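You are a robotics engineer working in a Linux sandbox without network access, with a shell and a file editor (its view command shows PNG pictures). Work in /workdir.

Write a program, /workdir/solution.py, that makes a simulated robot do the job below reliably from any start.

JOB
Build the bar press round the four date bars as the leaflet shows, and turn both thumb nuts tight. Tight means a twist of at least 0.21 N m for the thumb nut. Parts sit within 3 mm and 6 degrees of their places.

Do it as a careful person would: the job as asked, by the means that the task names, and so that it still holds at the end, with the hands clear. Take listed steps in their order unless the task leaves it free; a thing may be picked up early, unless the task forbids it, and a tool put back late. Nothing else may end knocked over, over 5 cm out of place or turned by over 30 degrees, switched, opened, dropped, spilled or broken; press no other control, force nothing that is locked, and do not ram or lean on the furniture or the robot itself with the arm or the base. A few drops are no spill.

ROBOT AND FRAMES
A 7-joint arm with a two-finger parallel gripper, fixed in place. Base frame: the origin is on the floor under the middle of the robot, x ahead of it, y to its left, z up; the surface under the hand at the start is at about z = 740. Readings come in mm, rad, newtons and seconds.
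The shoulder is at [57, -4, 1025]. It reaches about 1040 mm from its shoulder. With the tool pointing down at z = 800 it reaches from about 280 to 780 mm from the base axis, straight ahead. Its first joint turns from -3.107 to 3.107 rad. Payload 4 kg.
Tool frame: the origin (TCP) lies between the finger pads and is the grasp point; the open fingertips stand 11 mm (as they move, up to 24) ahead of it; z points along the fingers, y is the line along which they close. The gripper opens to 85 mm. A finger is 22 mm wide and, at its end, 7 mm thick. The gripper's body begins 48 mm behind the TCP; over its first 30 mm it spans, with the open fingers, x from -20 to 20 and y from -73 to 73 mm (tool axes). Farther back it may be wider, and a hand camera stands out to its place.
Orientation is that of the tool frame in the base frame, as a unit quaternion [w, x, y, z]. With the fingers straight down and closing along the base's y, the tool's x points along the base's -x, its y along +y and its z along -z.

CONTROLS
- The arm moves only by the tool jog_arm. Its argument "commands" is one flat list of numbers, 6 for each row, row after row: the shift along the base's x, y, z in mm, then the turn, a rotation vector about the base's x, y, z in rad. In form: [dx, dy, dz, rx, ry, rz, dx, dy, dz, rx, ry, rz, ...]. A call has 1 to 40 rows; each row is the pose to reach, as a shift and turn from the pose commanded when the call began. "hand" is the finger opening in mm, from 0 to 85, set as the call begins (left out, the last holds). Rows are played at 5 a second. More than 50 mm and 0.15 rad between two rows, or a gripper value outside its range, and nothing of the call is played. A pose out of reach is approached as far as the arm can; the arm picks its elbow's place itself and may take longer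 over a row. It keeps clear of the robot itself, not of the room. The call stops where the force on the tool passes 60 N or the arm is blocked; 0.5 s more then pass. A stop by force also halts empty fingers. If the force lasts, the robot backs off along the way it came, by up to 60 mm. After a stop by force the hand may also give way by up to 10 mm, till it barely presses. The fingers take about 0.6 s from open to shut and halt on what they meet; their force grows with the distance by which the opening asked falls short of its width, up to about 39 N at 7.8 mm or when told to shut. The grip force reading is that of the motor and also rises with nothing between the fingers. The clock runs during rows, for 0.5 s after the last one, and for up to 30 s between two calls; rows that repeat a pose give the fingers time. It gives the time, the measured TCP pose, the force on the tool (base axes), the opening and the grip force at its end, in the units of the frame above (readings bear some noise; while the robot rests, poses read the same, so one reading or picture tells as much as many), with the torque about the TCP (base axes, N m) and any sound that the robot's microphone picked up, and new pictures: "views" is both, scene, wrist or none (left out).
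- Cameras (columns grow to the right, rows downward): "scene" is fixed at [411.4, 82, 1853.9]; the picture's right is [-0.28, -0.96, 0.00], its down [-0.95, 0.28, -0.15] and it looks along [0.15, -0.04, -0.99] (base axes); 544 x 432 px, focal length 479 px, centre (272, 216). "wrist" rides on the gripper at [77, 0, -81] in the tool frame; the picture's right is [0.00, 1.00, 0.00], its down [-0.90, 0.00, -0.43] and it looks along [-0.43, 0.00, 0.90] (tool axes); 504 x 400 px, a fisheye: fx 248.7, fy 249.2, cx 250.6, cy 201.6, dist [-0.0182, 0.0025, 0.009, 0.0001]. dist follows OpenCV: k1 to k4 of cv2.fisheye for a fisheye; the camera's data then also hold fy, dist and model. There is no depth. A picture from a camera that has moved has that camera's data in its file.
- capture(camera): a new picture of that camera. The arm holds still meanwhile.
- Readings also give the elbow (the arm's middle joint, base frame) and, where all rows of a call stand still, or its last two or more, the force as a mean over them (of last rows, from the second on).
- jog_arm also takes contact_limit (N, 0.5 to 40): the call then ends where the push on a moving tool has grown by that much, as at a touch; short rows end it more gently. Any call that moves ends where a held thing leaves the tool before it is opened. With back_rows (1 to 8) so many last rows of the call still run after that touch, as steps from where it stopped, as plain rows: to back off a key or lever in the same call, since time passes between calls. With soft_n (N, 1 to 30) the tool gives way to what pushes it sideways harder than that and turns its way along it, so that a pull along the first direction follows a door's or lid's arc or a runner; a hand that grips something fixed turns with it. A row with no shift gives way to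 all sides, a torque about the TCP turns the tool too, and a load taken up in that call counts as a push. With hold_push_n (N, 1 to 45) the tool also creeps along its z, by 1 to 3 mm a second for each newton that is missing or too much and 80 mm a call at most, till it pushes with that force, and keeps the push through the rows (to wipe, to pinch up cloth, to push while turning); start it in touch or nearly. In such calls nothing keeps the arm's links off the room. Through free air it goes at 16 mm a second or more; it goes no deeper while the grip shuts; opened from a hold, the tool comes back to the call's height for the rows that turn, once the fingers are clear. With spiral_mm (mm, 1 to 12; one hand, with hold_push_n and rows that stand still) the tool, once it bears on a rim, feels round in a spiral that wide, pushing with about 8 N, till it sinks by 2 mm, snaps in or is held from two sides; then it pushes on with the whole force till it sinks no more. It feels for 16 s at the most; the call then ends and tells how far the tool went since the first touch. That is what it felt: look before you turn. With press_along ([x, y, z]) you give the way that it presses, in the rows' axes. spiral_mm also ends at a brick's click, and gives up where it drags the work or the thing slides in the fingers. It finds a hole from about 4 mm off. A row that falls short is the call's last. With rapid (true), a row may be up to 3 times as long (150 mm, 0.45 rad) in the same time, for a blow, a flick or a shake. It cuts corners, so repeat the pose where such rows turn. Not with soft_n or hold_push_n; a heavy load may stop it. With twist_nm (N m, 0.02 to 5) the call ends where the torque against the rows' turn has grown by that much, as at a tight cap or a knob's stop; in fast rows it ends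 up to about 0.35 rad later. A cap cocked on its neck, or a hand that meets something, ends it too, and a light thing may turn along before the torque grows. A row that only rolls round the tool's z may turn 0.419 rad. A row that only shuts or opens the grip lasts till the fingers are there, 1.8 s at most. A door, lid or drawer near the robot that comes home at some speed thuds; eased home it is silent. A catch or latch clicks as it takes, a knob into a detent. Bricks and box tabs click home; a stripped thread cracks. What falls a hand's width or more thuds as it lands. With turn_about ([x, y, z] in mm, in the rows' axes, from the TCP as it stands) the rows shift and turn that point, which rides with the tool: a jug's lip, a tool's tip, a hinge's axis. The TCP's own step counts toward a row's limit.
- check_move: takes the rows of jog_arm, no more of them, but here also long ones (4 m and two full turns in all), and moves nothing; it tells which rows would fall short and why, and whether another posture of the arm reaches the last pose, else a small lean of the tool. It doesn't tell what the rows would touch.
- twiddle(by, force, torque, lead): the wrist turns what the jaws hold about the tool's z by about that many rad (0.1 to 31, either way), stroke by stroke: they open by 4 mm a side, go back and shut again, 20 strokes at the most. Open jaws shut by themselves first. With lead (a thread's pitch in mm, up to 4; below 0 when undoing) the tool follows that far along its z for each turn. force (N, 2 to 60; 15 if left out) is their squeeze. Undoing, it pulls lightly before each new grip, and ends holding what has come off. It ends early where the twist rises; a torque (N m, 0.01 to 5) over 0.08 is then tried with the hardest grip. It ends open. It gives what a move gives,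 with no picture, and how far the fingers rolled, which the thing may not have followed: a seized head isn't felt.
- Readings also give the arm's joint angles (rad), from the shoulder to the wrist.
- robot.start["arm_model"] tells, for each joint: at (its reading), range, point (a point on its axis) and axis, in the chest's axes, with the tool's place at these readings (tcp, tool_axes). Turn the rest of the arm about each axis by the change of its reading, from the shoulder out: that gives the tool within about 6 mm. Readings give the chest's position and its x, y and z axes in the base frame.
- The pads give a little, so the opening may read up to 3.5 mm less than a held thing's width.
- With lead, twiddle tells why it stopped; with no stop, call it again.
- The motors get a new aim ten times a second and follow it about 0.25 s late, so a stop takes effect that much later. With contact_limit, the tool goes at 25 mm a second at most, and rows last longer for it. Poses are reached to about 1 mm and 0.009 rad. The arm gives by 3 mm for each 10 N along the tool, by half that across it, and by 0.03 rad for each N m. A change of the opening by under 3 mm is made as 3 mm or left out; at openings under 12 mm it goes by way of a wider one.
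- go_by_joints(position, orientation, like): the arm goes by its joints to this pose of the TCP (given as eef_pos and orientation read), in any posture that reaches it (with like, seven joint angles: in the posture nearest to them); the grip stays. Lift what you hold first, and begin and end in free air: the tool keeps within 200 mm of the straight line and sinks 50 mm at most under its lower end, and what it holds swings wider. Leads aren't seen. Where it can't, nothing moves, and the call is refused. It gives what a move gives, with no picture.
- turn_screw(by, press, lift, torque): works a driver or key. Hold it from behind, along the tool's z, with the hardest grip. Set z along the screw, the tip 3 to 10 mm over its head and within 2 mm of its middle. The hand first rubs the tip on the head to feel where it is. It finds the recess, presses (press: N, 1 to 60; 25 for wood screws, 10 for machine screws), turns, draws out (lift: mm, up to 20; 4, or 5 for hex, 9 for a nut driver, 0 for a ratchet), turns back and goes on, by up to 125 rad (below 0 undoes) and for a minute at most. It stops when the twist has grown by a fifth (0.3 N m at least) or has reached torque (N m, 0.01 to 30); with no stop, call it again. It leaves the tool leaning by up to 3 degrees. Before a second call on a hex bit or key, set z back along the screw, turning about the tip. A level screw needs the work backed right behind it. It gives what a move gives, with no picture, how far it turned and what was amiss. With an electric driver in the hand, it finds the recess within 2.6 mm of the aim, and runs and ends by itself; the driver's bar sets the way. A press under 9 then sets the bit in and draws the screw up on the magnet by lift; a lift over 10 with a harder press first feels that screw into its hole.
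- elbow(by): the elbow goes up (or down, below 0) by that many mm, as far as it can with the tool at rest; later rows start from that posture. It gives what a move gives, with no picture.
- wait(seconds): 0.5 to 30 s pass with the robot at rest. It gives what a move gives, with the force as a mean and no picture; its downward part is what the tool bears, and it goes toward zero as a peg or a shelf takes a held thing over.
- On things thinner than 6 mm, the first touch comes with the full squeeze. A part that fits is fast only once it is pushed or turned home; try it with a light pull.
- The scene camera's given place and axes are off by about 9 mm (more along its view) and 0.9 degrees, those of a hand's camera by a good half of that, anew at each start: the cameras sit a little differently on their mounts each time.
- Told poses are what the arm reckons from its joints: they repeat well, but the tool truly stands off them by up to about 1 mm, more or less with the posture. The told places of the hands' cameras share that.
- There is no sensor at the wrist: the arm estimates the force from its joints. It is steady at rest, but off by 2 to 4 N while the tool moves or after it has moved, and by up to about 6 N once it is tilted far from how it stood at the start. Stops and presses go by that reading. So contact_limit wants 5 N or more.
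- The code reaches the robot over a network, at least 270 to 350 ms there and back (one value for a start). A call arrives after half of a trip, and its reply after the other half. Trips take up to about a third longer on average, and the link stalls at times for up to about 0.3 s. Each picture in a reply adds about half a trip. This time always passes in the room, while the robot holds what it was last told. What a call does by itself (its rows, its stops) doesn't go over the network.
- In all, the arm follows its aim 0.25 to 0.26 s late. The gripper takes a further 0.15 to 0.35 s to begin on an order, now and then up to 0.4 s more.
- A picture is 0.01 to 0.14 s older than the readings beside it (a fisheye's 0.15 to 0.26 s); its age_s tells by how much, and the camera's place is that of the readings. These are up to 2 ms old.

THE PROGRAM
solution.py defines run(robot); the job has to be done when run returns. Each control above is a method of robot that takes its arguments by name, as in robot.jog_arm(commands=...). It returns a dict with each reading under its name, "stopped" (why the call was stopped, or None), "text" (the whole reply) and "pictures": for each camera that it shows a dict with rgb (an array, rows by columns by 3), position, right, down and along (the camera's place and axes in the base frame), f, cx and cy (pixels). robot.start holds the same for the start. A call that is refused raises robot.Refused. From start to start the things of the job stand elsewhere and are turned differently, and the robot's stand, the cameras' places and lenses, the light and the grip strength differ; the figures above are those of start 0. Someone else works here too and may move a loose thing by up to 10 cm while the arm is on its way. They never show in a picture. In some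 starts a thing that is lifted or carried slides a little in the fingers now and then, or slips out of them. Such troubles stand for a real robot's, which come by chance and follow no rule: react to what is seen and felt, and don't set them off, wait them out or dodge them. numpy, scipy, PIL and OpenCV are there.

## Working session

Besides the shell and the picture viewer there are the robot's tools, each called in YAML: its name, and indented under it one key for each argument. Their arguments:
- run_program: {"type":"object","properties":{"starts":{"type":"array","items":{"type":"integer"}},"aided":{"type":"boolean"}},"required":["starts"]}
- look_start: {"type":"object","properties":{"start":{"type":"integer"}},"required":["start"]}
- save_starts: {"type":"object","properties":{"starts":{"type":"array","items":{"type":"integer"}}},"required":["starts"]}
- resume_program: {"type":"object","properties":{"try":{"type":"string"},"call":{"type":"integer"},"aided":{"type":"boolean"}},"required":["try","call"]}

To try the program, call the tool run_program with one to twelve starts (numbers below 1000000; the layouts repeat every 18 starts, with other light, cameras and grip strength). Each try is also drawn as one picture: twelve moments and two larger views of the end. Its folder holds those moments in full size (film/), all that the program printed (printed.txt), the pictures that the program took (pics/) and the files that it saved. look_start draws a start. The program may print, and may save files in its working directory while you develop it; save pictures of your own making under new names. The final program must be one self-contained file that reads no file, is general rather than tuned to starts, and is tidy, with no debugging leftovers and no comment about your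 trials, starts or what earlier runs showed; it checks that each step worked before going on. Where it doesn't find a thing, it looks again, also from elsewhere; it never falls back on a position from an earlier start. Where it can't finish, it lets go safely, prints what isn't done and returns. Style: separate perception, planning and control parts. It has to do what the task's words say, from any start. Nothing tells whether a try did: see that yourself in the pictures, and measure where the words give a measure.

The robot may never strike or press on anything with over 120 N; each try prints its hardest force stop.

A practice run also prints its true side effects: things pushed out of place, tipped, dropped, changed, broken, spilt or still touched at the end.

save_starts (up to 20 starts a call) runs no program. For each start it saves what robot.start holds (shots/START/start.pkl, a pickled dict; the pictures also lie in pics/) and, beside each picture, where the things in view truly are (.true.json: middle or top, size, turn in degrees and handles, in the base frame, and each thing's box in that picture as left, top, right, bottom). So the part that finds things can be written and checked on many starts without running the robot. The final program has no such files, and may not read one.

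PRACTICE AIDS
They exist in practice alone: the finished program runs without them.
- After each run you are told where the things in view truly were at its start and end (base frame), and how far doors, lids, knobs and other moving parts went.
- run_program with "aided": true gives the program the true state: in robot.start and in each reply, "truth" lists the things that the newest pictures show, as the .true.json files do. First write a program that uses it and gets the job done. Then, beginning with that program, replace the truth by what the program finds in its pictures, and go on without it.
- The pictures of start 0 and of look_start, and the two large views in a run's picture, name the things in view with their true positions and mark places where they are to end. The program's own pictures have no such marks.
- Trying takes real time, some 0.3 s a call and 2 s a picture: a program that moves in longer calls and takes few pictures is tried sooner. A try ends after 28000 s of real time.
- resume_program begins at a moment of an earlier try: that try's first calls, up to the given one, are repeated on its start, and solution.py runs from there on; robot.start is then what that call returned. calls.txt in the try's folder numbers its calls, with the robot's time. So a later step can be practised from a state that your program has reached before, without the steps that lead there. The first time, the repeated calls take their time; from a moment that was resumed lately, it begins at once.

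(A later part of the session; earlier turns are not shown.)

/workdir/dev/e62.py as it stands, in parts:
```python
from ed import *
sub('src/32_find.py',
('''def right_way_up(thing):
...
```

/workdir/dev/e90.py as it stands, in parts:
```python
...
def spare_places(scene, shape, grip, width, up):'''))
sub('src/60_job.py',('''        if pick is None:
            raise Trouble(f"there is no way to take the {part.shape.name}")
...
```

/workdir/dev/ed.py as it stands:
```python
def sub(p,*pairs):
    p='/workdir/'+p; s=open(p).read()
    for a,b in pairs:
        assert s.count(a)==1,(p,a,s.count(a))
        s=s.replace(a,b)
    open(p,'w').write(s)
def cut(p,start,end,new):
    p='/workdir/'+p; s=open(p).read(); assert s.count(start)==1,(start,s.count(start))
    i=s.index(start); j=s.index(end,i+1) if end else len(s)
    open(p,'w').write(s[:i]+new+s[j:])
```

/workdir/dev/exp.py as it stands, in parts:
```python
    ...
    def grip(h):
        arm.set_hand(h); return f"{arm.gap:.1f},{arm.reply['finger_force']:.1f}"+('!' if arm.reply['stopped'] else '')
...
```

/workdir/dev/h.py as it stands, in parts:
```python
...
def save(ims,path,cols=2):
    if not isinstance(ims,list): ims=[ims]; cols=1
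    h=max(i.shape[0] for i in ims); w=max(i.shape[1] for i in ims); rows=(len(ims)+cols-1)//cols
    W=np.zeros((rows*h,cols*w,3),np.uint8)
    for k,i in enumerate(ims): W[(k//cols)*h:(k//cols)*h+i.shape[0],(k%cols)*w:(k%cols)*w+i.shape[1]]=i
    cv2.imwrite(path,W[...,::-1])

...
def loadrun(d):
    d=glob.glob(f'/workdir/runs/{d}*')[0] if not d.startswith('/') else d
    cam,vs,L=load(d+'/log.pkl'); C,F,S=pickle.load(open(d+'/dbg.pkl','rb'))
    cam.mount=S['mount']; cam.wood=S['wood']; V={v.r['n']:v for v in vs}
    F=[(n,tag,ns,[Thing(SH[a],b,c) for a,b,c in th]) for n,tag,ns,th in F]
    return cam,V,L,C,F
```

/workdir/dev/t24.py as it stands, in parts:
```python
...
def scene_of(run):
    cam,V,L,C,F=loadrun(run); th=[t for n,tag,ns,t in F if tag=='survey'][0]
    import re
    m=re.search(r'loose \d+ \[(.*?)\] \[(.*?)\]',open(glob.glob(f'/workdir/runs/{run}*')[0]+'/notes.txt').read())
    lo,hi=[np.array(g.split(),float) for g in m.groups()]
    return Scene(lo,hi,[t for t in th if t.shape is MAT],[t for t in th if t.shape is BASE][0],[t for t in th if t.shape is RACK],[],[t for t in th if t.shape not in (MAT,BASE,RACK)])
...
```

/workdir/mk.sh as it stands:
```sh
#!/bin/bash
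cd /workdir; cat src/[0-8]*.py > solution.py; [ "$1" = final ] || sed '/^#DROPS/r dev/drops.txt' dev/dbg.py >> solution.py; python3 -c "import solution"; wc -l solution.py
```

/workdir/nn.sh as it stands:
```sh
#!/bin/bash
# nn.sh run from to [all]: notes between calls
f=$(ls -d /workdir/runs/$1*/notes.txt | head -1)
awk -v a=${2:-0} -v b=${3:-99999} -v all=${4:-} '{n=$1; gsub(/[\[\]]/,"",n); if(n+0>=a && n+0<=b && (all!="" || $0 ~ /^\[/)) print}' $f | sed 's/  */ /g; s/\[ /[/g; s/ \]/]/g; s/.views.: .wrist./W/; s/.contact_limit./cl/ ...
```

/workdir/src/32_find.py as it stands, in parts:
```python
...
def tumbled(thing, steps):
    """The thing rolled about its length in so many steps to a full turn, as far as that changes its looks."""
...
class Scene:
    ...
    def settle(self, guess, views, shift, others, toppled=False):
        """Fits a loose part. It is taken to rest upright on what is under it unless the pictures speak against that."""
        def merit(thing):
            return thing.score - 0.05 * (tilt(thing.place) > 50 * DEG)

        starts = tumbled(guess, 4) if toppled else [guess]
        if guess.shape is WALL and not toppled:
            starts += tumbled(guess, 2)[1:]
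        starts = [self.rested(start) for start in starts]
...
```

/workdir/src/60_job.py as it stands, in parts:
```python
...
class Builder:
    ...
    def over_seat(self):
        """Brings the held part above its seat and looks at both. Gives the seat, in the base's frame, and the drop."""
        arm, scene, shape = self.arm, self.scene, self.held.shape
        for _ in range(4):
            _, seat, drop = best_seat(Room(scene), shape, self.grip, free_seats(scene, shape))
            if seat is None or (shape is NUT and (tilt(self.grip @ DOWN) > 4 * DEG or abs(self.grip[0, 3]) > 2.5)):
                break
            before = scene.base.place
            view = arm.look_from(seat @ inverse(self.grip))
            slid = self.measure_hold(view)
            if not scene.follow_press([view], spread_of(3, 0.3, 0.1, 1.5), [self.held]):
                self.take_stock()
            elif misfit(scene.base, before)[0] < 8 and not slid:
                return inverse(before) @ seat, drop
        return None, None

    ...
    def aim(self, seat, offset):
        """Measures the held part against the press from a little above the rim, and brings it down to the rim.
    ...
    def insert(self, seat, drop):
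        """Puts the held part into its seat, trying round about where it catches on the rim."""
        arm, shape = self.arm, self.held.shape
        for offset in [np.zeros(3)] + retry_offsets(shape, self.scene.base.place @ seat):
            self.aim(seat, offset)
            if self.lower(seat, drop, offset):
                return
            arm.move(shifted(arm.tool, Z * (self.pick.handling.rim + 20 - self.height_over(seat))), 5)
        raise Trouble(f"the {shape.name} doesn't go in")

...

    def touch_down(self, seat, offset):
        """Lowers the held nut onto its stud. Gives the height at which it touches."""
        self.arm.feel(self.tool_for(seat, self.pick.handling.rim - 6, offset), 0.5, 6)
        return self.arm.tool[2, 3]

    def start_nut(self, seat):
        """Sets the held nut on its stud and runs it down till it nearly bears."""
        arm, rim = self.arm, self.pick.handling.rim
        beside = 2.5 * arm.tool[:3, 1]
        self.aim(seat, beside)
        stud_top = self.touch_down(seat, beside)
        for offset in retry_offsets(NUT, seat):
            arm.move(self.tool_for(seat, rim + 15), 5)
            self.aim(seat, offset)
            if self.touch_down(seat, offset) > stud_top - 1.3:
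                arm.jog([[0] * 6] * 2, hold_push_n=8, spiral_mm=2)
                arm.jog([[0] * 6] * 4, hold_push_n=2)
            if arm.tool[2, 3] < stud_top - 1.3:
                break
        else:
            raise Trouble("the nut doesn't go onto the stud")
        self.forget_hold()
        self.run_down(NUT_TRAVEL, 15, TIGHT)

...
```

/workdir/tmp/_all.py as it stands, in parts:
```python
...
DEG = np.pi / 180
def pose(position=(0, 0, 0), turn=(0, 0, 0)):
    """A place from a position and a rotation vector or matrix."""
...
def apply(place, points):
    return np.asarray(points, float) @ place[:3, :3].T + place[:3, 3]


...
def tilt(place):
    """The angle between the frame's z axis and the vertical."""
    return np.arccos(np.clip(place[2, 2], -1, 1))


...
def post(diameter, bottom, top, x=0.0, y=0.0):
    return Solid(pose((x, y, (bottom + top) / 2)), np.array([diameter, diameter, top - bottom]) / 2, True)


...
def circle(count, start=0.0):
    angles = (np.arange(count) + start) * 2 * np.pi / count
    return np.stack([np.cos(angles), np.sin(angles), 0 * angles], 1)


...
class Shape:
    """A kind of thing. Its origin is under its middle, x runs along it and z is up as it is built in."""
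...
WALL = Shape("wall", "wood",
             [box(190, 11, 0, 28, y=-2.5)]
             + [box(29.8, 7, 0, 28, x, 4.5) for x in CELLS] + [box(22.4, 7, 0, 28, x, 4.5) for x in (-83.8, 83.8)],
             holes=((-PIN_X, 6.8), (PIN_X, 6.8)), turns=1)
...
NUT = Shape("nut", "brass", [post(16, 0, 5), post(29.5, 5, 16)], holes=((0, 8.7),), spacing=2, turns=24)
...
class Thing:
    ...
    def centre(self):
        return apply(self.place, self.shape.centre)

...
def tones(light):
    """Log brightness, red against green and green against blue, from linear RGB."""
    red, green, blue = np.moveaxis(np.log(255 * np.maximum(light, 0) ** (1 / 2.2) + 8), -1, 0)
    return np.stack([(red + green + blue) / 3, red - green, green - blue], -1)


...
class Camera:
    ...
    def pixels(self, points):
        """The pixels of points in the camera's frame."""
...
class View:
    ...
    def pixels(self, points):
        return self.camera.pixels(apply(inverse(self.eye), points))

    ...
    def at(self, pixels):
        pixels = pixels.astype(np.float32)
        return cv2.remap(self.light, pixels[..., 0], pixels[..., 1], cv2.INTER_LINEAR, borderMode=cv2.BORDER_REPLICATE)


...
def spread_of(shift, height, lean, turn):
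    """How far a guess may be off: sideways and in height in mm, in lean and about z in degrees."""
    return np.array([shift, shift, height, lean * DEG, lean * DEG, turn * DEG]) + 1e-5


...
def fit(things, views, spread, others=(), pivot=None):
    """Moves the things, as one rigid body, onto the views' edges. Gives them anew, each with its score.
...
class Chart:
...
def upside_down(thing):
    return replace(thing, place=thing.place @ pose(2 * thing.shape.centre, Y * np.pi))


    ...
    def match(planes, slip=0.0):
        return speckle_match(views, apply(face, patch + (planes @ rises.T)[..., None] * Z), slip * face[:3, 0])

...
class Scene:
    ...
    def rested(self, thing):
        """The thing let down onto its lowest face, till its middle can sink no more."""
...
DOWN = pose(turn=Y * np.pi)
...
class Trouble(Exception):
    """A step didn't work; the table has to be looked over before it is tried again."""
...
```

```bash
cd /workdir/dev; python3 - <<'EOF'
from h import *
cam,V,L,C,F=loadrun('024_start110')
p=np.array([353,-78.4,748])
ims=[]
for n in (507,508,510,515,516):
    v=V[n]; px=v.pixels(p if n<512 else apply(v.tool,Z*20)); x,y=int(px[0]),int(px[1])
    im=L[n]['pictures']['wrist']['rgb']; im=np.pad(im,((60,60),(60,60),(0,0)))[y+15:y+105,x+15:x+105]
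    ims.append(cv2.resize(im,(300,300),interpolation=cv2.INTER_CUBIC))
from PIL import Image
Image.fromarray(np.hstack(ims)).save('/workdir/tmp/a.png')
EOF
cat ../src/31_fit.py
```

```text
# ======================================================================================================
# Perception: fitting models to the edges in pictures
# ======================================================================================================

@dataclass
class Marks:
    """A model's visible edge points in one view, and the picture's edges that lie across each of them."""
    points: np.ndarray
    slopes: np.ndarray  # pixels across the edge for each mm that the point moves
    swell: np.ndarray  # the same for each mm that the model is too lean all round
    offsets: np.ndarray  # pixels from the point to each of the picture's edges
    strengths: np.ndarray
    across: np.ndarray  # which of the points lie on edges that run across the model

    def motion(self, pivot):
        """Pixels across the edges for each unit of a step in the pivot's frame."""
        turn = pivot[:3, :3]
        return np.hstack([self.slopes @ turn, np.cross(self.points - pivot[:3, 3], self.slopes) @ turn])


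def visible_edges(view, thing, screens):
    eye = view.eye[:3, 3]
    edges = thing.shape.edges.moved(thing.place)
    first, second = [((eye - edges.points) * face).sum(1) > 0 for face in (edges.first, edges.second)]
    edges = edges[np.where(edges.smooth | (thing.shape is BAR), first ^ second, first | second)]
    edges = edges[view.margin(view.pixels(edges.points)) > 4]
    for solid in thing.solids(-0.4 - thing.shape.rounding) + view.hand + screens:
        edges = edges[~solid.hides(eye, edges.points)]
    return edges


def in_the_way(view, thing, others):
    """The solids of those other things that can hide a part of this one."""
    eye = view.eye[:3, 3]

    def cone(some):
        ray = some.centre - eye
        return unit(ray), np.arcsin(min(1, some.shape.span / 2 / np.linalg.norm(ray)))

    axis, angle = cone(thing)
    near = [other for other in others
            if other is not thing and np.arccos(min(1, cone(other)[0] @ axis)) < angle + cone(other)[1]]
    return [solid for other in near for solid in other.solids(-0.4)]


def find_marks(view, thing, others, radius, count):
    """Looks up to radius pixels to both sides of the thing's edges, for the count best edges there."""
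    edges = visible_edges(view, thing, in_the_way(view, thing, others))
    if not len(edges.points):
        return Marks(edges.points, edges.points, np.zeros(0), np.zeros((0, count)), np.zeros((0, count)), edges.smooth)
    pixels = view.pixels(edges.points)
    derivative = np.stack([view.pixels(edges.points + 0.1 * axis) - pixels for axis in (X, Y, Z)], -1) / 0.1
    along = unit(np.einsum("nij,nj->ni", derivative, edges.along))
    across = along[:, ::-1] * (-1, 1)
    slopes = np.einsum("nij,ni->nj", derivative, across)
    swell = ((edges.first + edges.second) * slopes).sum(1) / (1 + (edges.first * edges.second).sum(1))
    outward = np.where(swell < 0, -1, 1)[:, None]
    across, slopes = across * outward, slopes * outward

    steps = np.arange(-radius - 2, radius + 2.1, 0.5)
    line = pixels[:, None] + steps[:, None] * across[:, None]
    light = sum(view.at(line + side * along[:, None]) for side in (-1.2, 0, 1.2)) / 3
    change = light[:, 2:] - light[:, :-2]
    change = np.linalg.norm(change - 0.5 * change.mean(-1, keepdims=True), axis=-1)
    before, middle, after = change[:, 2:-4], change[:, 3:-3], change[:, 4:-2]
    offsets = steps[4:-4] + np.clip(0.25 * (before - after) / np.minimum(before - 2 * middle + after, -1e-9), -1, 1)

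    tone = tones(light) - view.wood()
    colour = likeness(thing.shape.colour, tone)
    inside, outside = colour[:, :-8], colour[:, 8:]
    sight = view.eye[:3, 3] - edges.points
    crease = ((sight * edges.first).sum(1) > 0) & ((sight * edges.second).sum(1) > 0)
    suits = np.where(crease[:, None], 0.15 + 0.425 * (inside + outside), (0.15 + 0.85 * inside) * (1 - 0.35 * outside))
    if thing.shape is BAR:  # a speckle has brown beyond it, the bar's outline has not
        beyond = [likeness("brown", tones(view.at(line + far * across[:, None])) - view.wood()) for far in (4, 6, 8)]
        suits = suits * (1 - 0.7 * np.mean(beyond, axis=0)[:, 4:-4])
    strengths = edge_strength(tone[:, 7:-1] - tone[:, 1:-7]) * suits * ((middle >= before) & (middle > after))
    best = np.argsort(-strengths, axis=1)[:, :count]
    offsets, strengths = np.take_along_axis(offsets, best, 1), np.take_along_axis(strengths, best, 1)
    return Marks(edges.points, slopes, np.abs(swell), offsets, strengths, np.abs(edges.along @ thing.place[:3, 0]) < 0.7)


def agreement(motion, offsets, strengths, steps, width):
    """For each step and mark: the weight of the edge that suits it best, and the way left to that edge."""
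    gaps = offsets.astype(np.float32) - (steps @ motion.T).astype(np.float32)[..., None]
    weights = strengths.astype(np.float32) / (1 + (gaps / np.float32(width)) ** 2) ** 2
    best = weights.argmax(-1)[..., None]
    return np.take_along_axis(weights, best, -1)[..., 0], np.take_along_axis(gaps, best, -1)[..., 0]


def best_step(motion, offsets, strengths, spread, so_far, widths, tries):
    """The step that lays most marks onto edges, climbing from many starts within the spread."""
    steps = np.random.default_rng(0).normal(size=(tries, len(spread))) * spread - so_far
    steps[0] = 0
    products = (motion[:, :, None] * motion[:, None]).reshape(len(motion), -1)

    def keep_best(count, width, every=1):
        weights, _ = agreement(motion[::every], offsets[::every], strengths[::every], steps, width)
        return steps[np.argsort((((steps + so_far) / spread) ** 2).sum(1) / 2 - every * weights.sum(1))[:count]]

    steps = keep_best(32, widths[0], 1 + len(motion) // 120)
    for width in widths:
        for _ in range(3):
            weights, gaps = agreement(motion, offsets, strengths, steps, width)
            weights = weights * 2 / width ** 2
            curvature = (weights @ products).reshape(len(steps), len(spread), -1) + np.diag(spread ** -2.0)
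            pull = (weights * gaps) @ motion - (steps + so_far) / spread ** 2
            steps = steps + np.linalg.solve(curvature, pull[..., None])[..., 0]
        steps = keep_best(max(1, len(steps) // 2), width)
    return steps[0]


def spread_of(shift, height, lean, turn):
    """How far a guess may be off: sideways and in height in mm, in lean and about z in degrees."""
    return np.array([shift, shift, height, lean * DEG, lean * DEG, turn * DEG]) + 1e-5


def stacked(marks):
    return np.vstack([m.offsets for m in marks]), np.vstack([m.strengths for m in marks])


def fit(things, views, spread, others=(), pivot=None):
    """Moves the things, as one rigid body, onto the views' edges. Gives them anew, each with its score.

    The spread holds in the pivot's frame, or else in the base's axes about the first thing's centre.
    """
    pivot = pose(things[0].centre) if pivot is None else pivot
    others = [other for other in others if other not in things]
    scale = max(view.camera.lens["f"] / np.linalg.norm(view.eye[:3, 3] - pivot[:3, 3]) for view in views)
    wide = int(np.clip(2 * scale * max(spread[:3].max(), spread[3:].max() * things[0].shape.size.max() / 2), 4, 24))
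    total = np.zeros(6)
    for radius, widths, tries in ((wide, (max(2, wide / 4), 2, 1.3), 1500), (4, (1.5, 1), 1), (2, (1,), 1)):
        moved = [Thing(thing.shape, nudged(thing.place, pivot, total)) for thing in things]
        marks = [find_marks(view, thing, moved + others, radius, 2 + radius // 5) for thing in moved for view in views]
        motion = np.vstack([np.column_stack([m.motion(pivot @ pose(total[:3])), m.swell]) for m in marks])
        if len(motion) < 10:
            return moved
        step = best_step(motion, *stacked(marks), np.append(spread, 0.2), np.append(total, 0), widths, tries)
        total = total + step[:6]
    weights = agreement(motion, *stacked(marks), step[None], 2.0)[0][0]
    ends = np.cumsum([len(m.points) for m in marks])[len(views) - 1::len(views)]
    across = np.concatenate([m.across for m in marks])
    return [Thing(thing.shape, nudged(thing.place, pivot, total), own.sum() / (len(own) + 5), len(own),
                  own[which].sum() / (which.sum() + 5))
            for thing, own, which in zip(things, np.split(weights, ends), np.split(across, ends))]


def joint_score(things):
    return sum(thing.score * thing.seen for thing in things) / (sum(thing.seen for thing in things) + 5)


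def calibrate(camera, base, views):
    """Finds the camera's true place on the tool, and with it the base's place, from views of the base."""
    plate = Shape("plate of the base", BASE.colour, BASE.solids[:1])
    plate.edges = plate.edges[plate.edges.points[:, 2] > BASE_TOP - 0.1]
    spread = np.concatenate([spread_of(8, 0, 0, 2), spread_of(5, 5, 0.5, 0.5)])
    total = np.zeros(12)
    place = base.place
    for shape, radius, widths, tries in ((plate, 24, (10, 6, 4), 300), (plate, 10, (4, 3, 2), 1),
                                         (BASE, 4, (2, 1), 1), (BASE, 2, (1,), 1)):
        marks = [find_marks(view, Thing(shape, place), [], radius, 2 + radius // 5) for view in views]
        motion = np.vstack([np.hstack([m.motion(place), -m.motion(view.eye)]) for m, view in zip(marks, views)])
        step = best_step(motion, *stacked(marks), spread, total, widths, tries)
        total = total + step
        place = base.place @ pose(total[:3], total[3:6])
        camera.mount = camera.told_mount @ pose(total[6:9], total[9:])
    return Thing(BASE, place, float(agreement(motion, *stacked(marks), step[None], 2.0)[0].mean()))
```

View /workdir/tmp/a.png

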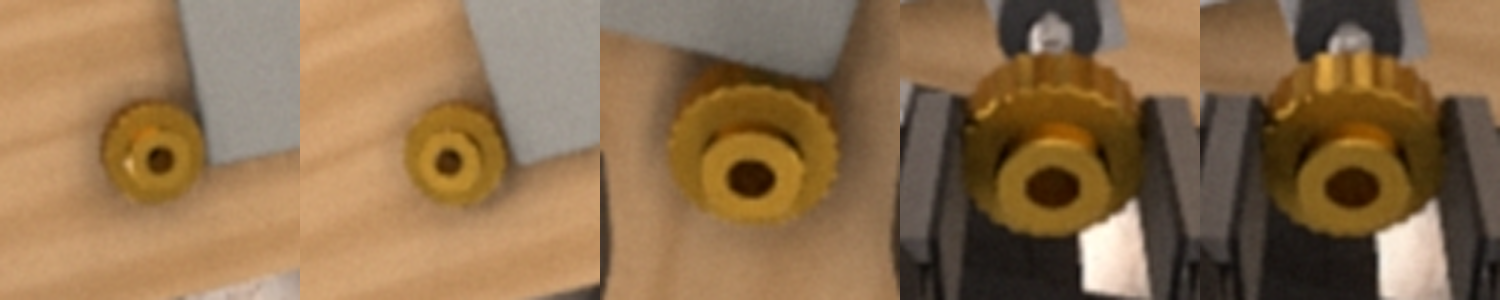

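```bash
cd /workdir/dev; cat > t61.py <<'EOF'
from h import *
HUB=Shape("hub","brass",[post(16,16,21)],spacing=1.5,turns=24)
HUB.edges=HUB.edges[HUB.edges.points[:,2]>20.9]
import sys
for run in sys.argv[1:]:
    cam,V,L,C,F=loadrun(run); out=[]
    for n,tag,ns,th in F:
        if tag in('settle','held','seated') and th[-1].shape is NUT:
            t=th[-1]; vs=[V[k] for k in ns]
            r=fit([Thing(HUB,t.place)],vs,spread_of(0.7,1,0.1,0.1))[0]
            out.append(f'{n}{tag[:2]} {r.score:.2f}')
    print(run,' '.join(out))
EOF
python3 t61.py 024_start110 024_start104 024_start100 024_start101 024_start102 024_start103 024_start105 024_start106 024_start107 024_start108 024_start109 024_start111
```

```text
024_start110 430se 0.28 432se 0.31 437he 0.40 438he 0.39 442he 0.38 450se 0.27 453se 0.30 455se 0.35 472se 0.29 474se 0.33 490se 0.31 492se 0.32 508se 0.58 510se 0.62 515he 0.62 516he 0.60 520he 0.58 528se 0.57
024_start104 444se 0.23 446se 0.29 451he 0.46 452he 0.42 456he 0.40 463se 0.25 466se 0.54 468se 0.42 473he 0.43 474he 0.39 478he 0.37 479he 0.32 499se 0.39
024_start100 422se 0.24 424se 0.23 429he 0.33 430he 0.34 434he 0.36 441se 0.21 444se 0.27 446se 0.31 451he 0.35 452he 0.41 456he 0.38 464se 0.16
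024_start101 397se 0.30 399se 0.28 404he 0.32 405he 0.36 409he 0.32 416se 0.26 419se 0.31 421se 0.34 426he 0.34 427he 0.39 431he 0.40 438se 0.19
024_start102 405se 0.23 407se 0.28 412he 0.35 413he 0.38 417he 0.37 425se 0.16 427se 0.29 429se 0.31 432se 0.28 437he 0.17 438he 0.18 445se 0.22 447se 0.27 452he 0.35 453he 0.39 457he 0.39 465se 0.22
024_start103 498se 0.26 500se 0.29 505he 0.38 506he 0.33 510he 0.38 518se 0.24 520se 0.27 522se 0.31 527he 0.32 528he 0.31 532he 0.33 539se 0.24
024_start105 396se 0.32 398se 0.35 403he 0.33 404he 0.41 408he 0.37 415se 0.33 418se 0.34 420se 0.36 425he 0.46 426he 0.34 430he 0.38 437se 0.27
024_start106 420se 0.34 422se 0.38 427he 0.38 428he 0.42 432he 0.35 440se 0.27 442se 0.30 444se 0.37 449he 0.33 450he 0.30 454he 0.34 461se 0.28
024_start107 383se 0.33 385se 0.32 390he 0.44 391he 0.40 395he 0.39 402se 0.29 404se 0.29 406se 0.33 411he 0.36 412he 0.36 416he 0.36 424se 0.31
024_start108 387se 0.23 389se 0.27 394he 0.33 395he 0.35 399he 0.32 409se 0.22 412se 0.24 414se 0.26 419he 0.34 420he 0.32 424he 0.38 432se 0.22
024_start109 451se 0.25 453se 0.29 458he 0.33 459he 0.32 463he 0.30 470se 0.25 473se 0.27 475se 0.31 480he 0.38 481he 0.33 485he 0.31 493se 0.25
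024_start111 393se 0.34 395se 0.30 400he 0.38 401he 0.35 405he 0.38 415se 0.25 417se 0.29 419se 0.34 424he 0.39 425he 0.38 429he 0.36 437se 0.19
```

```bash
cd /workdir; W=250 ./nn.sh 024_start104 | grep -A14 "TROUBLE the arm was" | cut -c1-200; W=250 ./nn.sh 024_start104 | grep -B4 -A14 "TROUBLE the nut doesn" | cut -c1-200
```

```text
[307] TROUBLE the arm was stopped on its way: stopped in row 5: the held thing left the tool; the commanded pose is now the measured one
[317] press True moved [-0.29 0.02 -0.5] base 639.3 90.1 790.8 y164.9 t0.1 s0.64
[317] speckle 21.0
[317] speckle 20.5
[317] speckle 21.5
[317] speckle 21.0
[317] speckle 20.0
[317] speckle 20.0
[317] speckle 22.0
[317] speckle 21.5
[317] fallen block 518.3 -48.4 761.1 y8.7 t12.5 s0.72 c0.66 ; block 631.2 96.6 761.6 y74.7 t163.6 s0.50 c0.39 ; block 588.8 105.1 773.4 y74.9 t177.5 s0.43 c0.35 
[317] loose 9 [400.29 -443.] [811. 596.5] mat 604.7 -189.7 743.9 y178.0 t0.0 s0.68; mat 597.3 420.7 743.9 y0.0 t0.0 s0.62; rack 609.0 420.5 753.0 y90.0 t0.0 s0.74; base 639.3 90.1 790.8 y164.9 t0.1 s0
[317] ===== block
[319] settle block 505.3 -158.3 764.4 y-2.1 t0.0 s0.66 
[319] plan cost 4.5 open 36 at [0. 0. 16.5] lean 0.0 tool lean 0.0 18 None 0.2s
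[479] press True moved [-0.06 0.29 -0.1] base 639.4 89.9 790.9 y164.8 t0.1 s0.64
[481] touch 866.9
[483] run down 6.3 0.28 [array([108.16, 0.32, 93.14])]
[489] press False moved [0. 0. 0.13] base 639.3 89.9 791.0 y164.8 t0.0 s0.64
[489] TROUBLE the nut doesn't sit in its place
[499] press True moved [0.21 -0.34 -0.25] base 641.6 95.4 790.8 y167.6 t0.0 s0.64
[499] SEATED nut 746.3 72.1 842.8 y167.6 t0.3 s0.78 off [0.71 0.27 3.99] 
[499] loose 0 [400.29 -443.] [811. 596.5] mat 604.7 -189.7 743.9 y178.0 t0.0 s0.68; mat 597.3 420.7 743.9 y0.0 t0.0 s0.62; rack 609.1 420.5 753.1 y90.0 t0.0 s0.74; base 641.6 95.4 790.8 y167.6 t0.0 s0
[501] press True moved [-0.28 0.01 -0.03] base 641.4 95.3 790.8 y167.7 t0.2 s0.64
[502] run down 0.5 0.28 [array([107.89, 0.39, 93.39]), array([-107.29, 0.27, 94.99])]
[506] press True moved [-0.14 0.03 0.14] base 641.5 95.2 791.0 y167.4 t0.4 s0.64
[507] run down 0.5 0.28 [array([107.89, 0.39, 93.39]), array([-107.77, 0.42, 95.05])]
[512] press True moved [0.07 -0.31 -0.03] base 641.2 95.1 790.9 y167.6 t0.0 s0.64
[513] run down 0.5 0.28 [array([107.96, 0.48, 92.54]), array([-107.77, 0.42, 95.05])]
[517] press True moved [-0.06 0.27 -0.02] base 641.4 95.3 790.9 y167.5 t0.3 s0.64
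[518] run down 0.5 0.28 [array([107.96, 0.48, 92.54]), array([-108.22, 0.66, 94.82])]
[523] press True moved [0.25 -0.16 -0.22] base 641.4 95.2 790.7 y167.6 t0.1 s0.64
[524] run down 0.5 0.28 [array([107.93, 0.39, 92.17]), array([-108.22, 0.66, 94.82])]
[528] press True moved [-0.58 0.15 -0.08] base 641.1 95.3 790.6 y167.5 t0.3 s0.64
```

```bash
cd /workdir; W=330 ./nn.sh 024_start104 474 489 a | grep -v "^\[" | cut -c1-300; cd dev; cat > t62.py <<'EOF'
from h import *
from t24 import scene_of
import sys
for run in sys.argv[1:]:
    cam,V,L,C,F=loadrun(run); sc=scene_of(run)
    for n,tag,ns,th in F:
        if tag=='settle' and th[-1].shape is NUT and len(ns)==2:
            t=th[-1]; vs=[V[k] for k in ns]; out=[]
            for s in (t,upside_down(t)):
                s=sc.rested(s); a=fit([s],vs,spread_of(4,0.3,0.1,4))[0]; b=fit([s],vs,spread_of(4,4,7,5))[0]
                out.append(f'rest {a.score:.2f} free {b.score:.2f} dz {b.centre[2]-s.centre[2]:.1f}')
            print(run[-3:],n,*out,sep=' | ')
EOF
python3 t62.py 024_start110 024_start104 024_start100 024_start101 024_start102 024_start106
```

```text
 474 jog 1430s [-0.3 -1.54 -8.95] {W, cl: 8} -> [743.3, 60.7, 882.0] l[0. 0.34] y179.7 F[0.7, 1.2, 0.8] g31.2/22.0 q7 -0.033 
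 475 jog 1432s [0.51 -1.9 -8.78] {cl: 8} -> [743.9, 59.1, 873.4] l[0.34 -0.] y179.7 F[0.5, 1.8, 0.9] g31.2/21.5 q7 -0.026 
 476 jog 1437s [-0.09 -0.3 -9.18] {cl: 6} -> [743.5, 59.4, 867.1] l[0.34 0.11] y179.7 F[0.2, 0.4, 6.2] g28.5/21.5 q7 -0.024 
 477 jog 1439s [0.31 1.9 18.11] -> [744.0, 61.1, 882.0] l[0. 0.46] y179.7 F[1.2, -0.1, -0.2] g28.5/22.3 q7 -0.035 
 478 jog 1440s [-0.19 0.2 0.21] {W, cl: 8} -> [743.7, 61.2, 883.0] l[0.34 0.12] y-179.8 F[2.0, 0.7, -1.0] g28.5/21.3 q7 -0.023 
 479 jog 1442s [3.89 0.41 -3.53] {W, cl: 8} -> [745.1, 61.2, 879.1] l[-0.21 5.39] y179.7 F[0.8, 0.1, 0.8] g28.5/21.4 q7 -0.087 
 480 jog 1444s [2.55 0.8 -8.68] {cl: 8} -> [744.2, 61.5, 874.0] l[-0.21 5.85] y179.5 F[1.1, 1.2, 0.0] g28.5/21.7 q7 -0.087 
 481 jog 1450s [3.45 0.5 -12.58] {cl: 6} -> [744.5, 61.9, 866.9] l[-0.43 5.96] y179.5 F[0.8, 0.6, 1.9] g28.5/21.3 q7 -0.093 TOUCH 
 482 jog 1458s [0. 0. 0.] {'hold_push_n': 8, 'spiral_mm': 2} -> [750.5, 71.3, 857.1] l[0.25 5.04] y179.5 F[0.3, -0.4, 0.8] g28.5/20.9 q7 -0.099 stopped in row 2: it sank and bears again, or is held from two sides; the commanded pose is now the measured one TEXT mean force: [1.99, 0.66, 7.48] torque:
 483 jog 1459s [0. 0. 0.] {'hold_push_n': 2} -> [750.5, 71.3, 857.1] l[0.25 5.04] y179.5 F[0.7, -0.7, 2.7] g28.5/20.7 q7 -0.099 
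 484 twi 1522s {'by': 31, 'lead': 1.2, 'torque': 0.3, 'force': 15} -> [747.0, 71.5, 855.2] l[-0.11 4.59] y28.7 F[1.0, 0.7, 0.3] g42.9/0.1 q7 -2.681 15.184 TEXT mean force: [1.01, 0.77, 0.24] torque: [0.08, 0.44, 0.02] fingers rolled: 15.184 strokes: 6
 485 twi 1594s {'by': 16.5, 'lead': 1.2, 'torque': 0.3, 'force': 15} -> [746.8, 71.3, 854.0] l[-0.68 4.08] y28.4 F[2.4, 0.1, 1.7] g42.9/0.0 q7 -2.695 15.708 TEXT mean force: [2.29, 0.06, 1.64] torque: [0.22, 0.55, -0.08] fingers rolled: 15.708 strokes: 6
 486 twi 1607s {'by': 0.8, 'lead': 1.2, 'torque': 0.3, 'force': 15} -> [746.6, 71.0, 853.7] l[-0.82 3.76] y45.2 F[0.2, 0.8, 0.8] g43.5/0.1 q7 -2.403 0.768 TEXT mean force: [1.09, 1.25, 0.68] torque: [-0.03, 0.14, -0.14] fingers rolled: 0.768 strokes: 1
 487 jog 1608s [0. 0. 33.01] -> [746.5, 71.4, 887.6] l[-0.3 0.12] y45.0 F[1.1, 0.5, -0.1] g43.5/0.1 q7 -2.382 
 488 jog 1610s [0. 0. 0.] {W} -> [746.4, 71.3, 887.1] l[-0.19 0.17] y45.0 F[1.1, 0.4, -0.1] g43.5/0.0 q7 -2.382 
 489 jog 1612s [42.51 42.55 1.77] {W} -> [789.4, 114.1, 888.6] l[0.83 -9.22] y44.9 F[1.6, -0.5, 1.1] g43.5/0.0 q7 -2.431 
110 | 430 | rest 0.78 free 0.78 dz 0.0 | rest 0.47 free 0.55 dz 4.8
110 | 453 | rest 0.74 free 0.73 dz -0.7 | rest 0.46 free 0.53 dz 3.5
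110 | 472 | rest 0.74 free 0.75 dz -0.1 | rest 0.50 free 0.54 dz 2.4
110 | 490 | rest 0.79 free 0.80 dz -0.6 | rest 0.54 free 0.57 dz 3.9
110 | 508 | rest 0.63 free 0.70 dz -3.9 | rest 0.68 free 0.69 dz -0.5
104 | 444 | rest 0.78 free 0.78 dz 0.4 | rest 0.41 free 0.52 dz 5.2
104 | 466 | rest 0.50 free 0.81 dz 2.3 | rest 0.44 free 0.58 dz 3.0
100 | 422 | rest 0.42 free 0.73 dz 1.9 | rest 0.34 free 0.49 dz 6.9
100 | 444 | rest 0.78 free 0.77 dz -0.1 | rest 0.45 free 0.53 dz 4.8
101 | 397 | rest 0.77 free 0.79 dz -0.8 | rest 0.48 free 0.55 dz 4.2
101 | 419 | rest 0.78 free 0.78 dz -0.7 | rest 0.49 free 0.54 dz 4.1
102 | 405 | rest 0.78 free 0.78 dz 0.5 | rest 0.38 free 0.51 dz 5.2
102 | 427 | rest 0.54 free 0.62 dz 1.7 | rest 0.46 free 0.47 dz 3.6
102 | 445 | rest 0.79 free 0.80 dz -0.2 | rest 0.43 free 0.53 dz 4.4
106 | 420 | rest 0.71 free 0.72 dz -0.5 | rest 0.44 free 0.53 dz 4.5
106 | 442 | rest 0.71 free 0.73 dz -1.5 | rest 0.48 free 0.53 dz 2.6
```

```bash
cd /workdir; W=200 ./nn.sh 024_start103 | grep -A42 "TROUBLE the plate isn" | grep -v "press True" | cut -c1-170; W=200 ./nn.sh 024_start106 16 24 a| cut -c1-190; python3 - <<'EOF'
import glob,re,collections
d=collections.defaultdict(list)
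for f in glob.glob('/workdir/runs/02[2-4]*/notes.txt'):
    g=None
    for l in open(f):
        m=re.search(r' g([\d.]+)/',l)
        if m and l.startswith('   '): g=float(m.group(1))
        m=re.match(r'\[\d+\] held (?:SLID )?(\w+)',l)
        if m: d[m.group(1)].append(g)
import numpy as np
for k,v in d.items(): print(k,len(v),np.percentile(v,[0,1,5,50,95,99,100]).round(1))
EOF
```

```text
[119] TROUBLE the plate isn't held as it should be (opening 0.0 mm)
[129] fallen plate 549.1 43.6 770.2 y-108.3 t32.7 s0.59 c0.49 ; plate 602.4 8.3 766.1 y71.7 t0.0 s0.37 c0.30 
[129] loose 15 [401.67 -537.5] [826. 511.] mat 599.3 -269.6 743.9 y-0.1 t0.0 s0.61; mat 597.9 320.0 743.8 y0.1 t0.0 s0.57; rack 609.5 320.4 753.4 y90.0 t0.0 s0.64; base 5
[129] ===== plate
[131] settle plate 609.5 408.4 764.0 y-0.0 t0.0 s0.74 
[131] plan cost 15.7 open 22 at [-22. -0. 12.5] lean 0.0 tool lean 0.0 4 None 5.5s
[133] settle plate 609.4 408.4 764.0 y-0.1 t0.0 s0.73 
[138] held plate 639.6 12.9 871.5 y71.1 t0.4 s0.60 d [-0.77 0.12 -0.02] [0.05 -0.02 0.23] 
[139] held plate 640.2 15.0 806.3 y71.6 t0.5 s0.65 d [-0.77 0.09 0.01] [-0.07 -0.13 0.2] 
[142] held plate 640.0 13.7 789.7 y71.6 t0.1 s0.65 d [-0.97 0.05 -0.12] [0.01 0.13 0.17] 
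[142] height 23.0 [-0.32 -0.39]
[143] height 0.5 [-0.12 -0.26]
[147] SEATED plate 639.9 14.1 766.4 y-108.5 t0.4 s0.67 off [-0.09 0.08 -0.] 
[147] ===== plate
[149] settle plate 589.6 365.0 769.4 y-0.6 t8.9 s0.79 
[149] plan cost 12.0 open 22 at [-22. -0. 12.5] lean 8.0 tool lean 1.0 4 None 1.4s
[151] settle plate 589.5 365.2 769.5 y-0.6 t9.0 s0.77 
[156] held SLID plate 507.1 54.6 864.4 y71.4 t3.5 s0.57 d [-5.12 0.72 6.7] [-0.7 -3.61 0.15] 
[158] held plate 508.1 59.6 872.2 y71.9 t0.2 s0.54 d [0.01 0.18 0.03] [-0.05 0.02 -0.03] 
[159] held plate 507.5 58.0 807.4 y71.5 t0.2 s0.57 d [-0.05 0.26 0.03] [-0.06 0.04 -0.11] 
[162] held plate 506.7 56.9 789.0 y72.1 t1.5 s0.61 d [0.93 -0.47 0.09] [1.77 -0.01 -0.11] 
[162] height 21.8 [-1.5 0.37]
[163] height 13.5 [-2.34 0.47]
[163] height 13.5 [-2.34 0.47]
[165] held SLID plate 506.9 58.4 805.6 y71.6 t1.3 s0.63 d [0.57 -0.54 1.93] [1.81 -1.66 -0.1] 
[166] held plate 507.1 59.0 806.2 y71.8 t0.4 s0.66 d [-0.13 -0.02 0.01] [0.82 0.01 0.06] 
[169] held plate 507.4 58.3 790.0 y71.7 t0.6 s0.67 d [-0.08 -0.02 0.02] [0.78 0.01 0.04] 
[169] height 23.1 [0.08 -0.42]
[170] height 19.0 [-0.16 -0.55]
[170] height 19.0 [-0.16 -0.55]
[172] held plate 505.8 58.8 806.5 y72.5 t0.2 s0.62 d [-0.16 -0.42 -0.01] [1.2 0.01 -0.43] 
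[175] held plate 505.9 58.5 789.8 y71.4 t0.2 s0.64 d [-0.28 -0.49 -0.02] [1.26 0.01 -0.41] 
[175] height 22.8 [-0.37 0.8]
 16 jog 56s [58.78 -51.01 -14.03] {W} -> [648.6, -52.8, 880.9] l[16.69 14.21] y-48.7 F[-2.0, 0.3, 0.8] g85.3/0.0 q7 2.162 
[16] calib base 597.1 8.4 791.0 y55.7 t0.0 s0.62 [79.34 -0.07 -79.52] [0.22 0.03 0.03] 
[16] loose 20 [449.18 -545.] [841. 502.] mat 638.7 -278.9 743.8 y-0.2 t0.0 s0.66; mat 642.3 323.0 743.8 y1.2 t0.0 s0.53; rack 653.9 323.0 752.4 y91.2 t0.0 s0.72; base 597.1 8.4 791.0 y55.7 t
[16] ===== wall
 17 jog 74s [28.71 361.82 -2.41] {W, 'hand': 60} -> [677.5, 309.4, 878.4] l[-0.33 0.16] y-89.0 F[-1.3, -1.1, 0.4] g60.5/0.1 q7 0.939 
 18 jog 77s [119.78 2.08 8.91] {W, 'hand': 60} -> [797.4, 311.5, 886.9] l[8.18 -18.47] y-88.8 F[-2.0, -0.1, 0.9] g59.8/0.0 q7 1.004 
[18] settle wall 737.5 324.3 761.9 y-88.8 t0.0 s0.68 
[18] plan cost 10.3 open 37 at [0. 0. 4.] lean 0.0 tool lean 10.0 16 None 0.9s
 19 jog 80s [-68.76 12.62 -3.97] {'hand': 37.3} -> [729.7, 323.6, 883.6] l[0.04 -10.14] y-88.6 F[-1.5, -0.6, 2.4] g37.1/0.0 q7 0.939 
 20 jog 84s [-1.06 0.52 -75.16] {W, cl: 8} -> [727.4, 324.5, 807.5] l[0.4 -9.89] y-89.1 F[-1.8, -0.3, 1.2] g37.1/0.1 q7 0.862 
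[20] settle wall 737.5 324.6 761.7 y-88.8 t0.1 s0.70 
 21 jog 88s [6.96 0.04 -31.84] {cl: 6} -> [734.9, 324.4, 779.8] l[-0.04 -9.9] y-88.6 F[-2.3, -1.1, 3.0] g37.1/0.1 q7 0.888 TOUCH 
 22 jog 89s [-7.5 0.1 27.7] -> [727.2, 324.7, 808.0] l[0.42 -9.89] y-88.9 F[-1.8, -0.2, 0.3] g37.1/0.0 q7 0.867 
[22] TROUBLE the fingers didn't get round the wall
 23 jog 91s [0. 0. 74.94] -> [727.0, 324.6, 882.2] l[0.33 -9.81] y-88.9 F[-1.8, 0.3, -0.2] g37.1/0.0 q7 0.932 
 24 jog 95s [-286.13 -170.94 68.28] {W, 'hand': 85} -> [440.8, 153.8, 950.6] l[-0.23 -0.23] y-180.0 F[-2.2, -0.7, 1.0] g85.3/0.1 q7 -0.618 
wall 213 [15.8 15.8 15.9 16.  16.1 16.1 28.1]
plate 626 [ 0.   3.8  3.8  4.  31.9 32.  32.1]
bar 398 [ 0.   0.  25.7 26.4 26.9 74.5 74.9]
block 143 [17.9 17.9 17.9 18.  18.1 18.1 78.1]
beam 54 [27.9 27.9 27.9 28.  28.8 28.8 28.8]
spacer 76 [20.8 20.8 21.  21.7 22.1 22.1 22.1]
nut 110 [ 0.  28.3 28.3 29.2 30.  31.1 31.2]
```

```bash
cd /workdir/dev; cat > t63.py <<'EOF'
from h import *
import sys
def feat(vs,t):
    # brightness on the hub's end against the ring round it
    out=[]
    for v in vs:
        def br(rs,h): return np.median(tones(v.at(v.pixels(apply(t.place,np.vstack([circle(24)*r+Z*h for r in rs])))))[...,0])
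        def hole(h): return np.mean(tones(v.at(v.pixels(apply(t.place,np.vstack([circle(12)*r+Z*h for r in (1,2,3)])))))[...,0])
        out.append((br((5.5,6.5,7.2),21)-br((9,10,11),16),hole(16)-hole(21)))
    return np.mean(out,0)
for run in sys.argv[1:]:
    cam,V,L,C,F=loadrun(run); out=[]
    for n,tag,ns,th in F:
        if tag in('held','settle') and th[-1].shape is NUT and len(ns)!=2:
            t=th[-1]; vs=[V[k] for k in ns[-1:]]
            a=fit([t],vs,spread_of(1,1,0.5,0.1))[0]
            b=fit([Thing(NUT,upside_down(t).place@pose(-5*Z))],vs,spread_of(1,1,0.5,0.1))[0]
            out.append(f'{n}{tag[0]} {a.score-b.score:.2f} {feat(vs,a)[0]:.2f}|')
    print(run[-3:],' '.join(out))
EOF
python3 t63.py 024_start110 024_start104 024_start100 024_start101 024_start102 024_start103 024_start105 024_start106 024_start107 024_start108 024_start109 024_start111
```

```text
110 432s 0.24 0.01| 437h 0.27 0.04| 438h 0.25 0.04| 442h 0.27 0.04| 455s 0.26 0.00| 474s 0.28 -0.04| 492s 0.26 -0.02| 510s -0.02 0.26| 515h 0.04 0.46| 516h 0.03 0.44| 520h 0.02 0.47|
104 446s 0.27 0.01| 451h 0.29 0.04| 452h 0.29 0.04| 456h 0.28 0.04| 468s 0.27 0.00| 473h 0.14 0.04| 474h 0.15 0.04| 478h 0.29 -0.07| 479h 0.32 -0.07|
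100 424s 0.27 0.01| 429h 0.33 0.06| 430h 0.32 0.04| 434h 0.31 0.05| 446s 0.27 0.06| 451h 0.30 0.07| 452h 0.32 0.06| 456h 0.31 0.05|
101 399s 0.24 0.00| 404h 0.29 0.04| 405h 0.33 0.02| 409h 0.28 0.02| 421s 0.26 0.01| 426h 0.27 0.06| 427h 0.27 0.07| 431h 0.27 0.07|
102 407s 0.28 0.01| 412h 0.30 0.06| 413h 0.31 0.07| 417h 0.31 0.07| 429s 0.21 0.00| 432s 0.29 0.01| 437h 0.17 0.15| 438h 0.19 0.18| 447s 0.26 0.00| 452h 0.30 0.06| 453h 0.31 0.07| 457h 0.32 0.06|
103 500s 0.26 0.02| 505h 0.28 0.06| 506h 0.30 0.06| 510h 0.30 0.06| 522s 0.24 0.00| 527h 0.28 0.07| 528h 0.30 0.07| 532h 0.31 0.10|
105 398s 0.23 0.02| 403h 0.28 -0.04| 404h 0.29 -0.05| 408h 0.28 -0.03| 420s 0.23 0.03| 425h 0.29 -0.05| 426h 0.27 -0.04| 430h 0.29 -0.03|
106 422s 0.20 0.00| 427h 0.25 -0.00| 428h 0.22 0.00| 432h 0.27 0.03| 444s 0.20 0.00| 449h 0.28 -0.04| 450h 0.27 -0.03| 454h 0.25 -0.04|
107 385s 0.27 0.01| 390h 0.26 0.08| 391h 0.22 0.08| 395h 0.25 0.08| 406s 0.28 0.01| 411h 0.28 0.02| 412h 0.28 -0.00| 416h 0.25 0.01|
108 389s 0.28 0.01| 394h 0.36 -0.02| 395h 0.36 -0.02| 399h 0.36 -0.02| 414s 0.28 0.07| 419h 0.29 -0.05| 420h 0.31 -0.05| 424h 0.30 -0.06|
109 453s 0.27 0.01| 458h 0.30 0.01| 459h 0.30 0.01| 463h 0.29 0.02| 475s 0.27 0.07| 480h 0.31 -0.01| 481h 0.32 0.01| 485h 0.32 -0.01|
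111 395s 0.27 0.00| 400h 0.28 0.04| 401h 0.26 0.04| 405h 0.26 0.04| 419s 0.28 -0.00| 424h 0.31 0.03| 425h 0.32 0.03| 429h 0.29 0.04|
```

```bash
cd /workdir/dev; cat > e91.py <<'EOF'
from ed import *
sub('src/32_find.py',('''            return thing.score - 0.05 * (tilt(thing.place) > 50 * DEG)

        starts = tumbled(guess, 4) if toppled else [guess]
        if guess.shape is WALL and not toppled:
''','''            if thing.shape is NUT and tilt(thing.place) > 130 * DEG:
                return thing.score + 0.09  # its hub's edges are faint, being brass on brass
            return thing.score - 0.05 * (tilt(thing.place) > 50 * DEG)

        starts = tumbled(guess, 4) if toppled else [guess]
        if guess.shape in (WALL, NUT) and not toppled:
'''))
sub('src/60_job.py',('''            if seat is None or (shape is NUT and (tilt(self.grip @ DOWN) > 4 * DEG or abs(self.grip[0, 3]) > 2.5)):
                break
''','''            if seat is None or (shape is NUT and not self.nut_held_true()):
                break
'''),('''    def touch_down(self, seat, offset):
        """Lowers the held nut onto its stud. Gives the height at which it touches."""
''','''    def nut_held_true(self):
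        """Whether the nut is held so that it turns about its own axis with the wrist."""
        return tilt(self.grip @ DOWN) < 4 * DEG and abs(self.grip[0, 3]) < 2.5 and self.arm.gap < NUT.size[0] + 1.1

    def touch_down(self, seat, offset):
        """Brings the held nut down onto its stud. Gives the height at which it touches."""
        self.aim(seat, offset)
        if not self.nut_held_true():
            raise Trouble("the nut sits askew in the fingers")
'''),('''        beside = 2.5 * arm.tool[:3, 1]
        self.aim(seat, beside)
        stud_top = self.touch_down(seat, beside)
''','''        stud_top = self.touch_down(seat, 2.5 * arm.tool[:3, 1])
'''),('''            self.aim(seat, offset)
            if self.touch_down(seat, offset) > stud_top - 1.3:''','''            if self.touch_down(seat, offset) > stud_top - 1.3:'''))
EOF
python3 e91.py; cd ..; ./mk.sh; cd dev; cat > t64.py <<'EOF'
from h import *
from t24 import scene_of
import sys
for run in sys.argv[1:]:
    cam,V,L,C,F=loadrun(run); sc=scene_of(run); out=[]
    for n,tag,ns,th in F:
        if tag=='settle' and th[-1].shape is NUT:
            t=th[-1]; vs=[V[k] for k in ns]
            r=sc.settle(t,vs,4 if len(ns)==2 else 2,[],len(ns)==2)
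            out.append(f'{n} t{tilt(t.place)/DEG:.0f}>{tilt(r.place)/DEG:.0f} {r.score:.2f}|')
    print(run[-3:],*out)
EOF
python3 t64.py 024_start1{00,01,02,03,04,05,06,07,08,09,10,11}
```

```text
2191 solution.py
100 422 t4>5 0.74| 424 t1>1 0.75| 444 t0>0 0.78| 446 t0>0 0.80|
101 397 t0>0 0.77| 399 t0>0 0.77| 419 t0>0 0.78| 421 t0>0 0.79|
102 405 t0>0 0.78| 407 t0>0 0.77| 427 t20>29 0.64| 429 t46>49 0.80| 432 t49>49 0.79| 445 t0>0 0.80| 447 t0>0 0.76|
103 498 t0>0 0.73| 500 t0>0 0.75| 520 t0>0 0.71| 522 t0>0 0.74|
104 444 t0>0 0.78| 446 t0>0 0.74| 466 t35>35 0.81| 468 t35>35 0.81|
105 396 t0>0 0.77| 398 t0>0 0.75| 418 t0>0 0.75| 420 t0>0 0.75|
106 420 t0>0 0.71| 422 t0>0 0.75| 442 t0>0 0.71| 444 t0>0 0.74|
107 383 t0>0 0.71| 385 t0>0 0.74| 404 t0>0 0.74| 406 t0>0 0.77|
108 387 t0>0 0.74| 389 t0>0 0.74| 412 t0>0 0.77| 414 t0>0 0.79|
109 451 t0>0 0.78| 453 t0>0 0.79| 473 t0>0 0.77| 475 t0>0 0.78|
110 430 t0>0 0.78| 432 t0>0 0.78| 453 t0>0 0.74| 455 t0>0 0.75| 472 t0>0 0.74| 474 t0>0 0.77| 490 t0>0 0.79| 492 t0>0 0.78| 508 t5>180 0.68| 510 t3>180 0.66|
111 393 t0>0 0.71| 395 t0>0 0.74| 417 t0>0 0.70| 419 t0>0 0.75|
```

```bash
cd /workdir; cat > dev/drops.txt <<'EOF'
_A={'plate':3,'wall':1,'stop':'bar'}; _B={'bar':1,'block':2,'beam':1,'spacer':1,'nut':2}; _C={'block':1,'spacer':2,'nut':3}
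_MODES={5:_A,8:_A,11:_A,14:_A,4:_B,6:_B,7:_B,9:_B,10:_C,12:_C,13:_C,15:_C}
EOF
./mk.sh
```

```text
2191 solution.py
```

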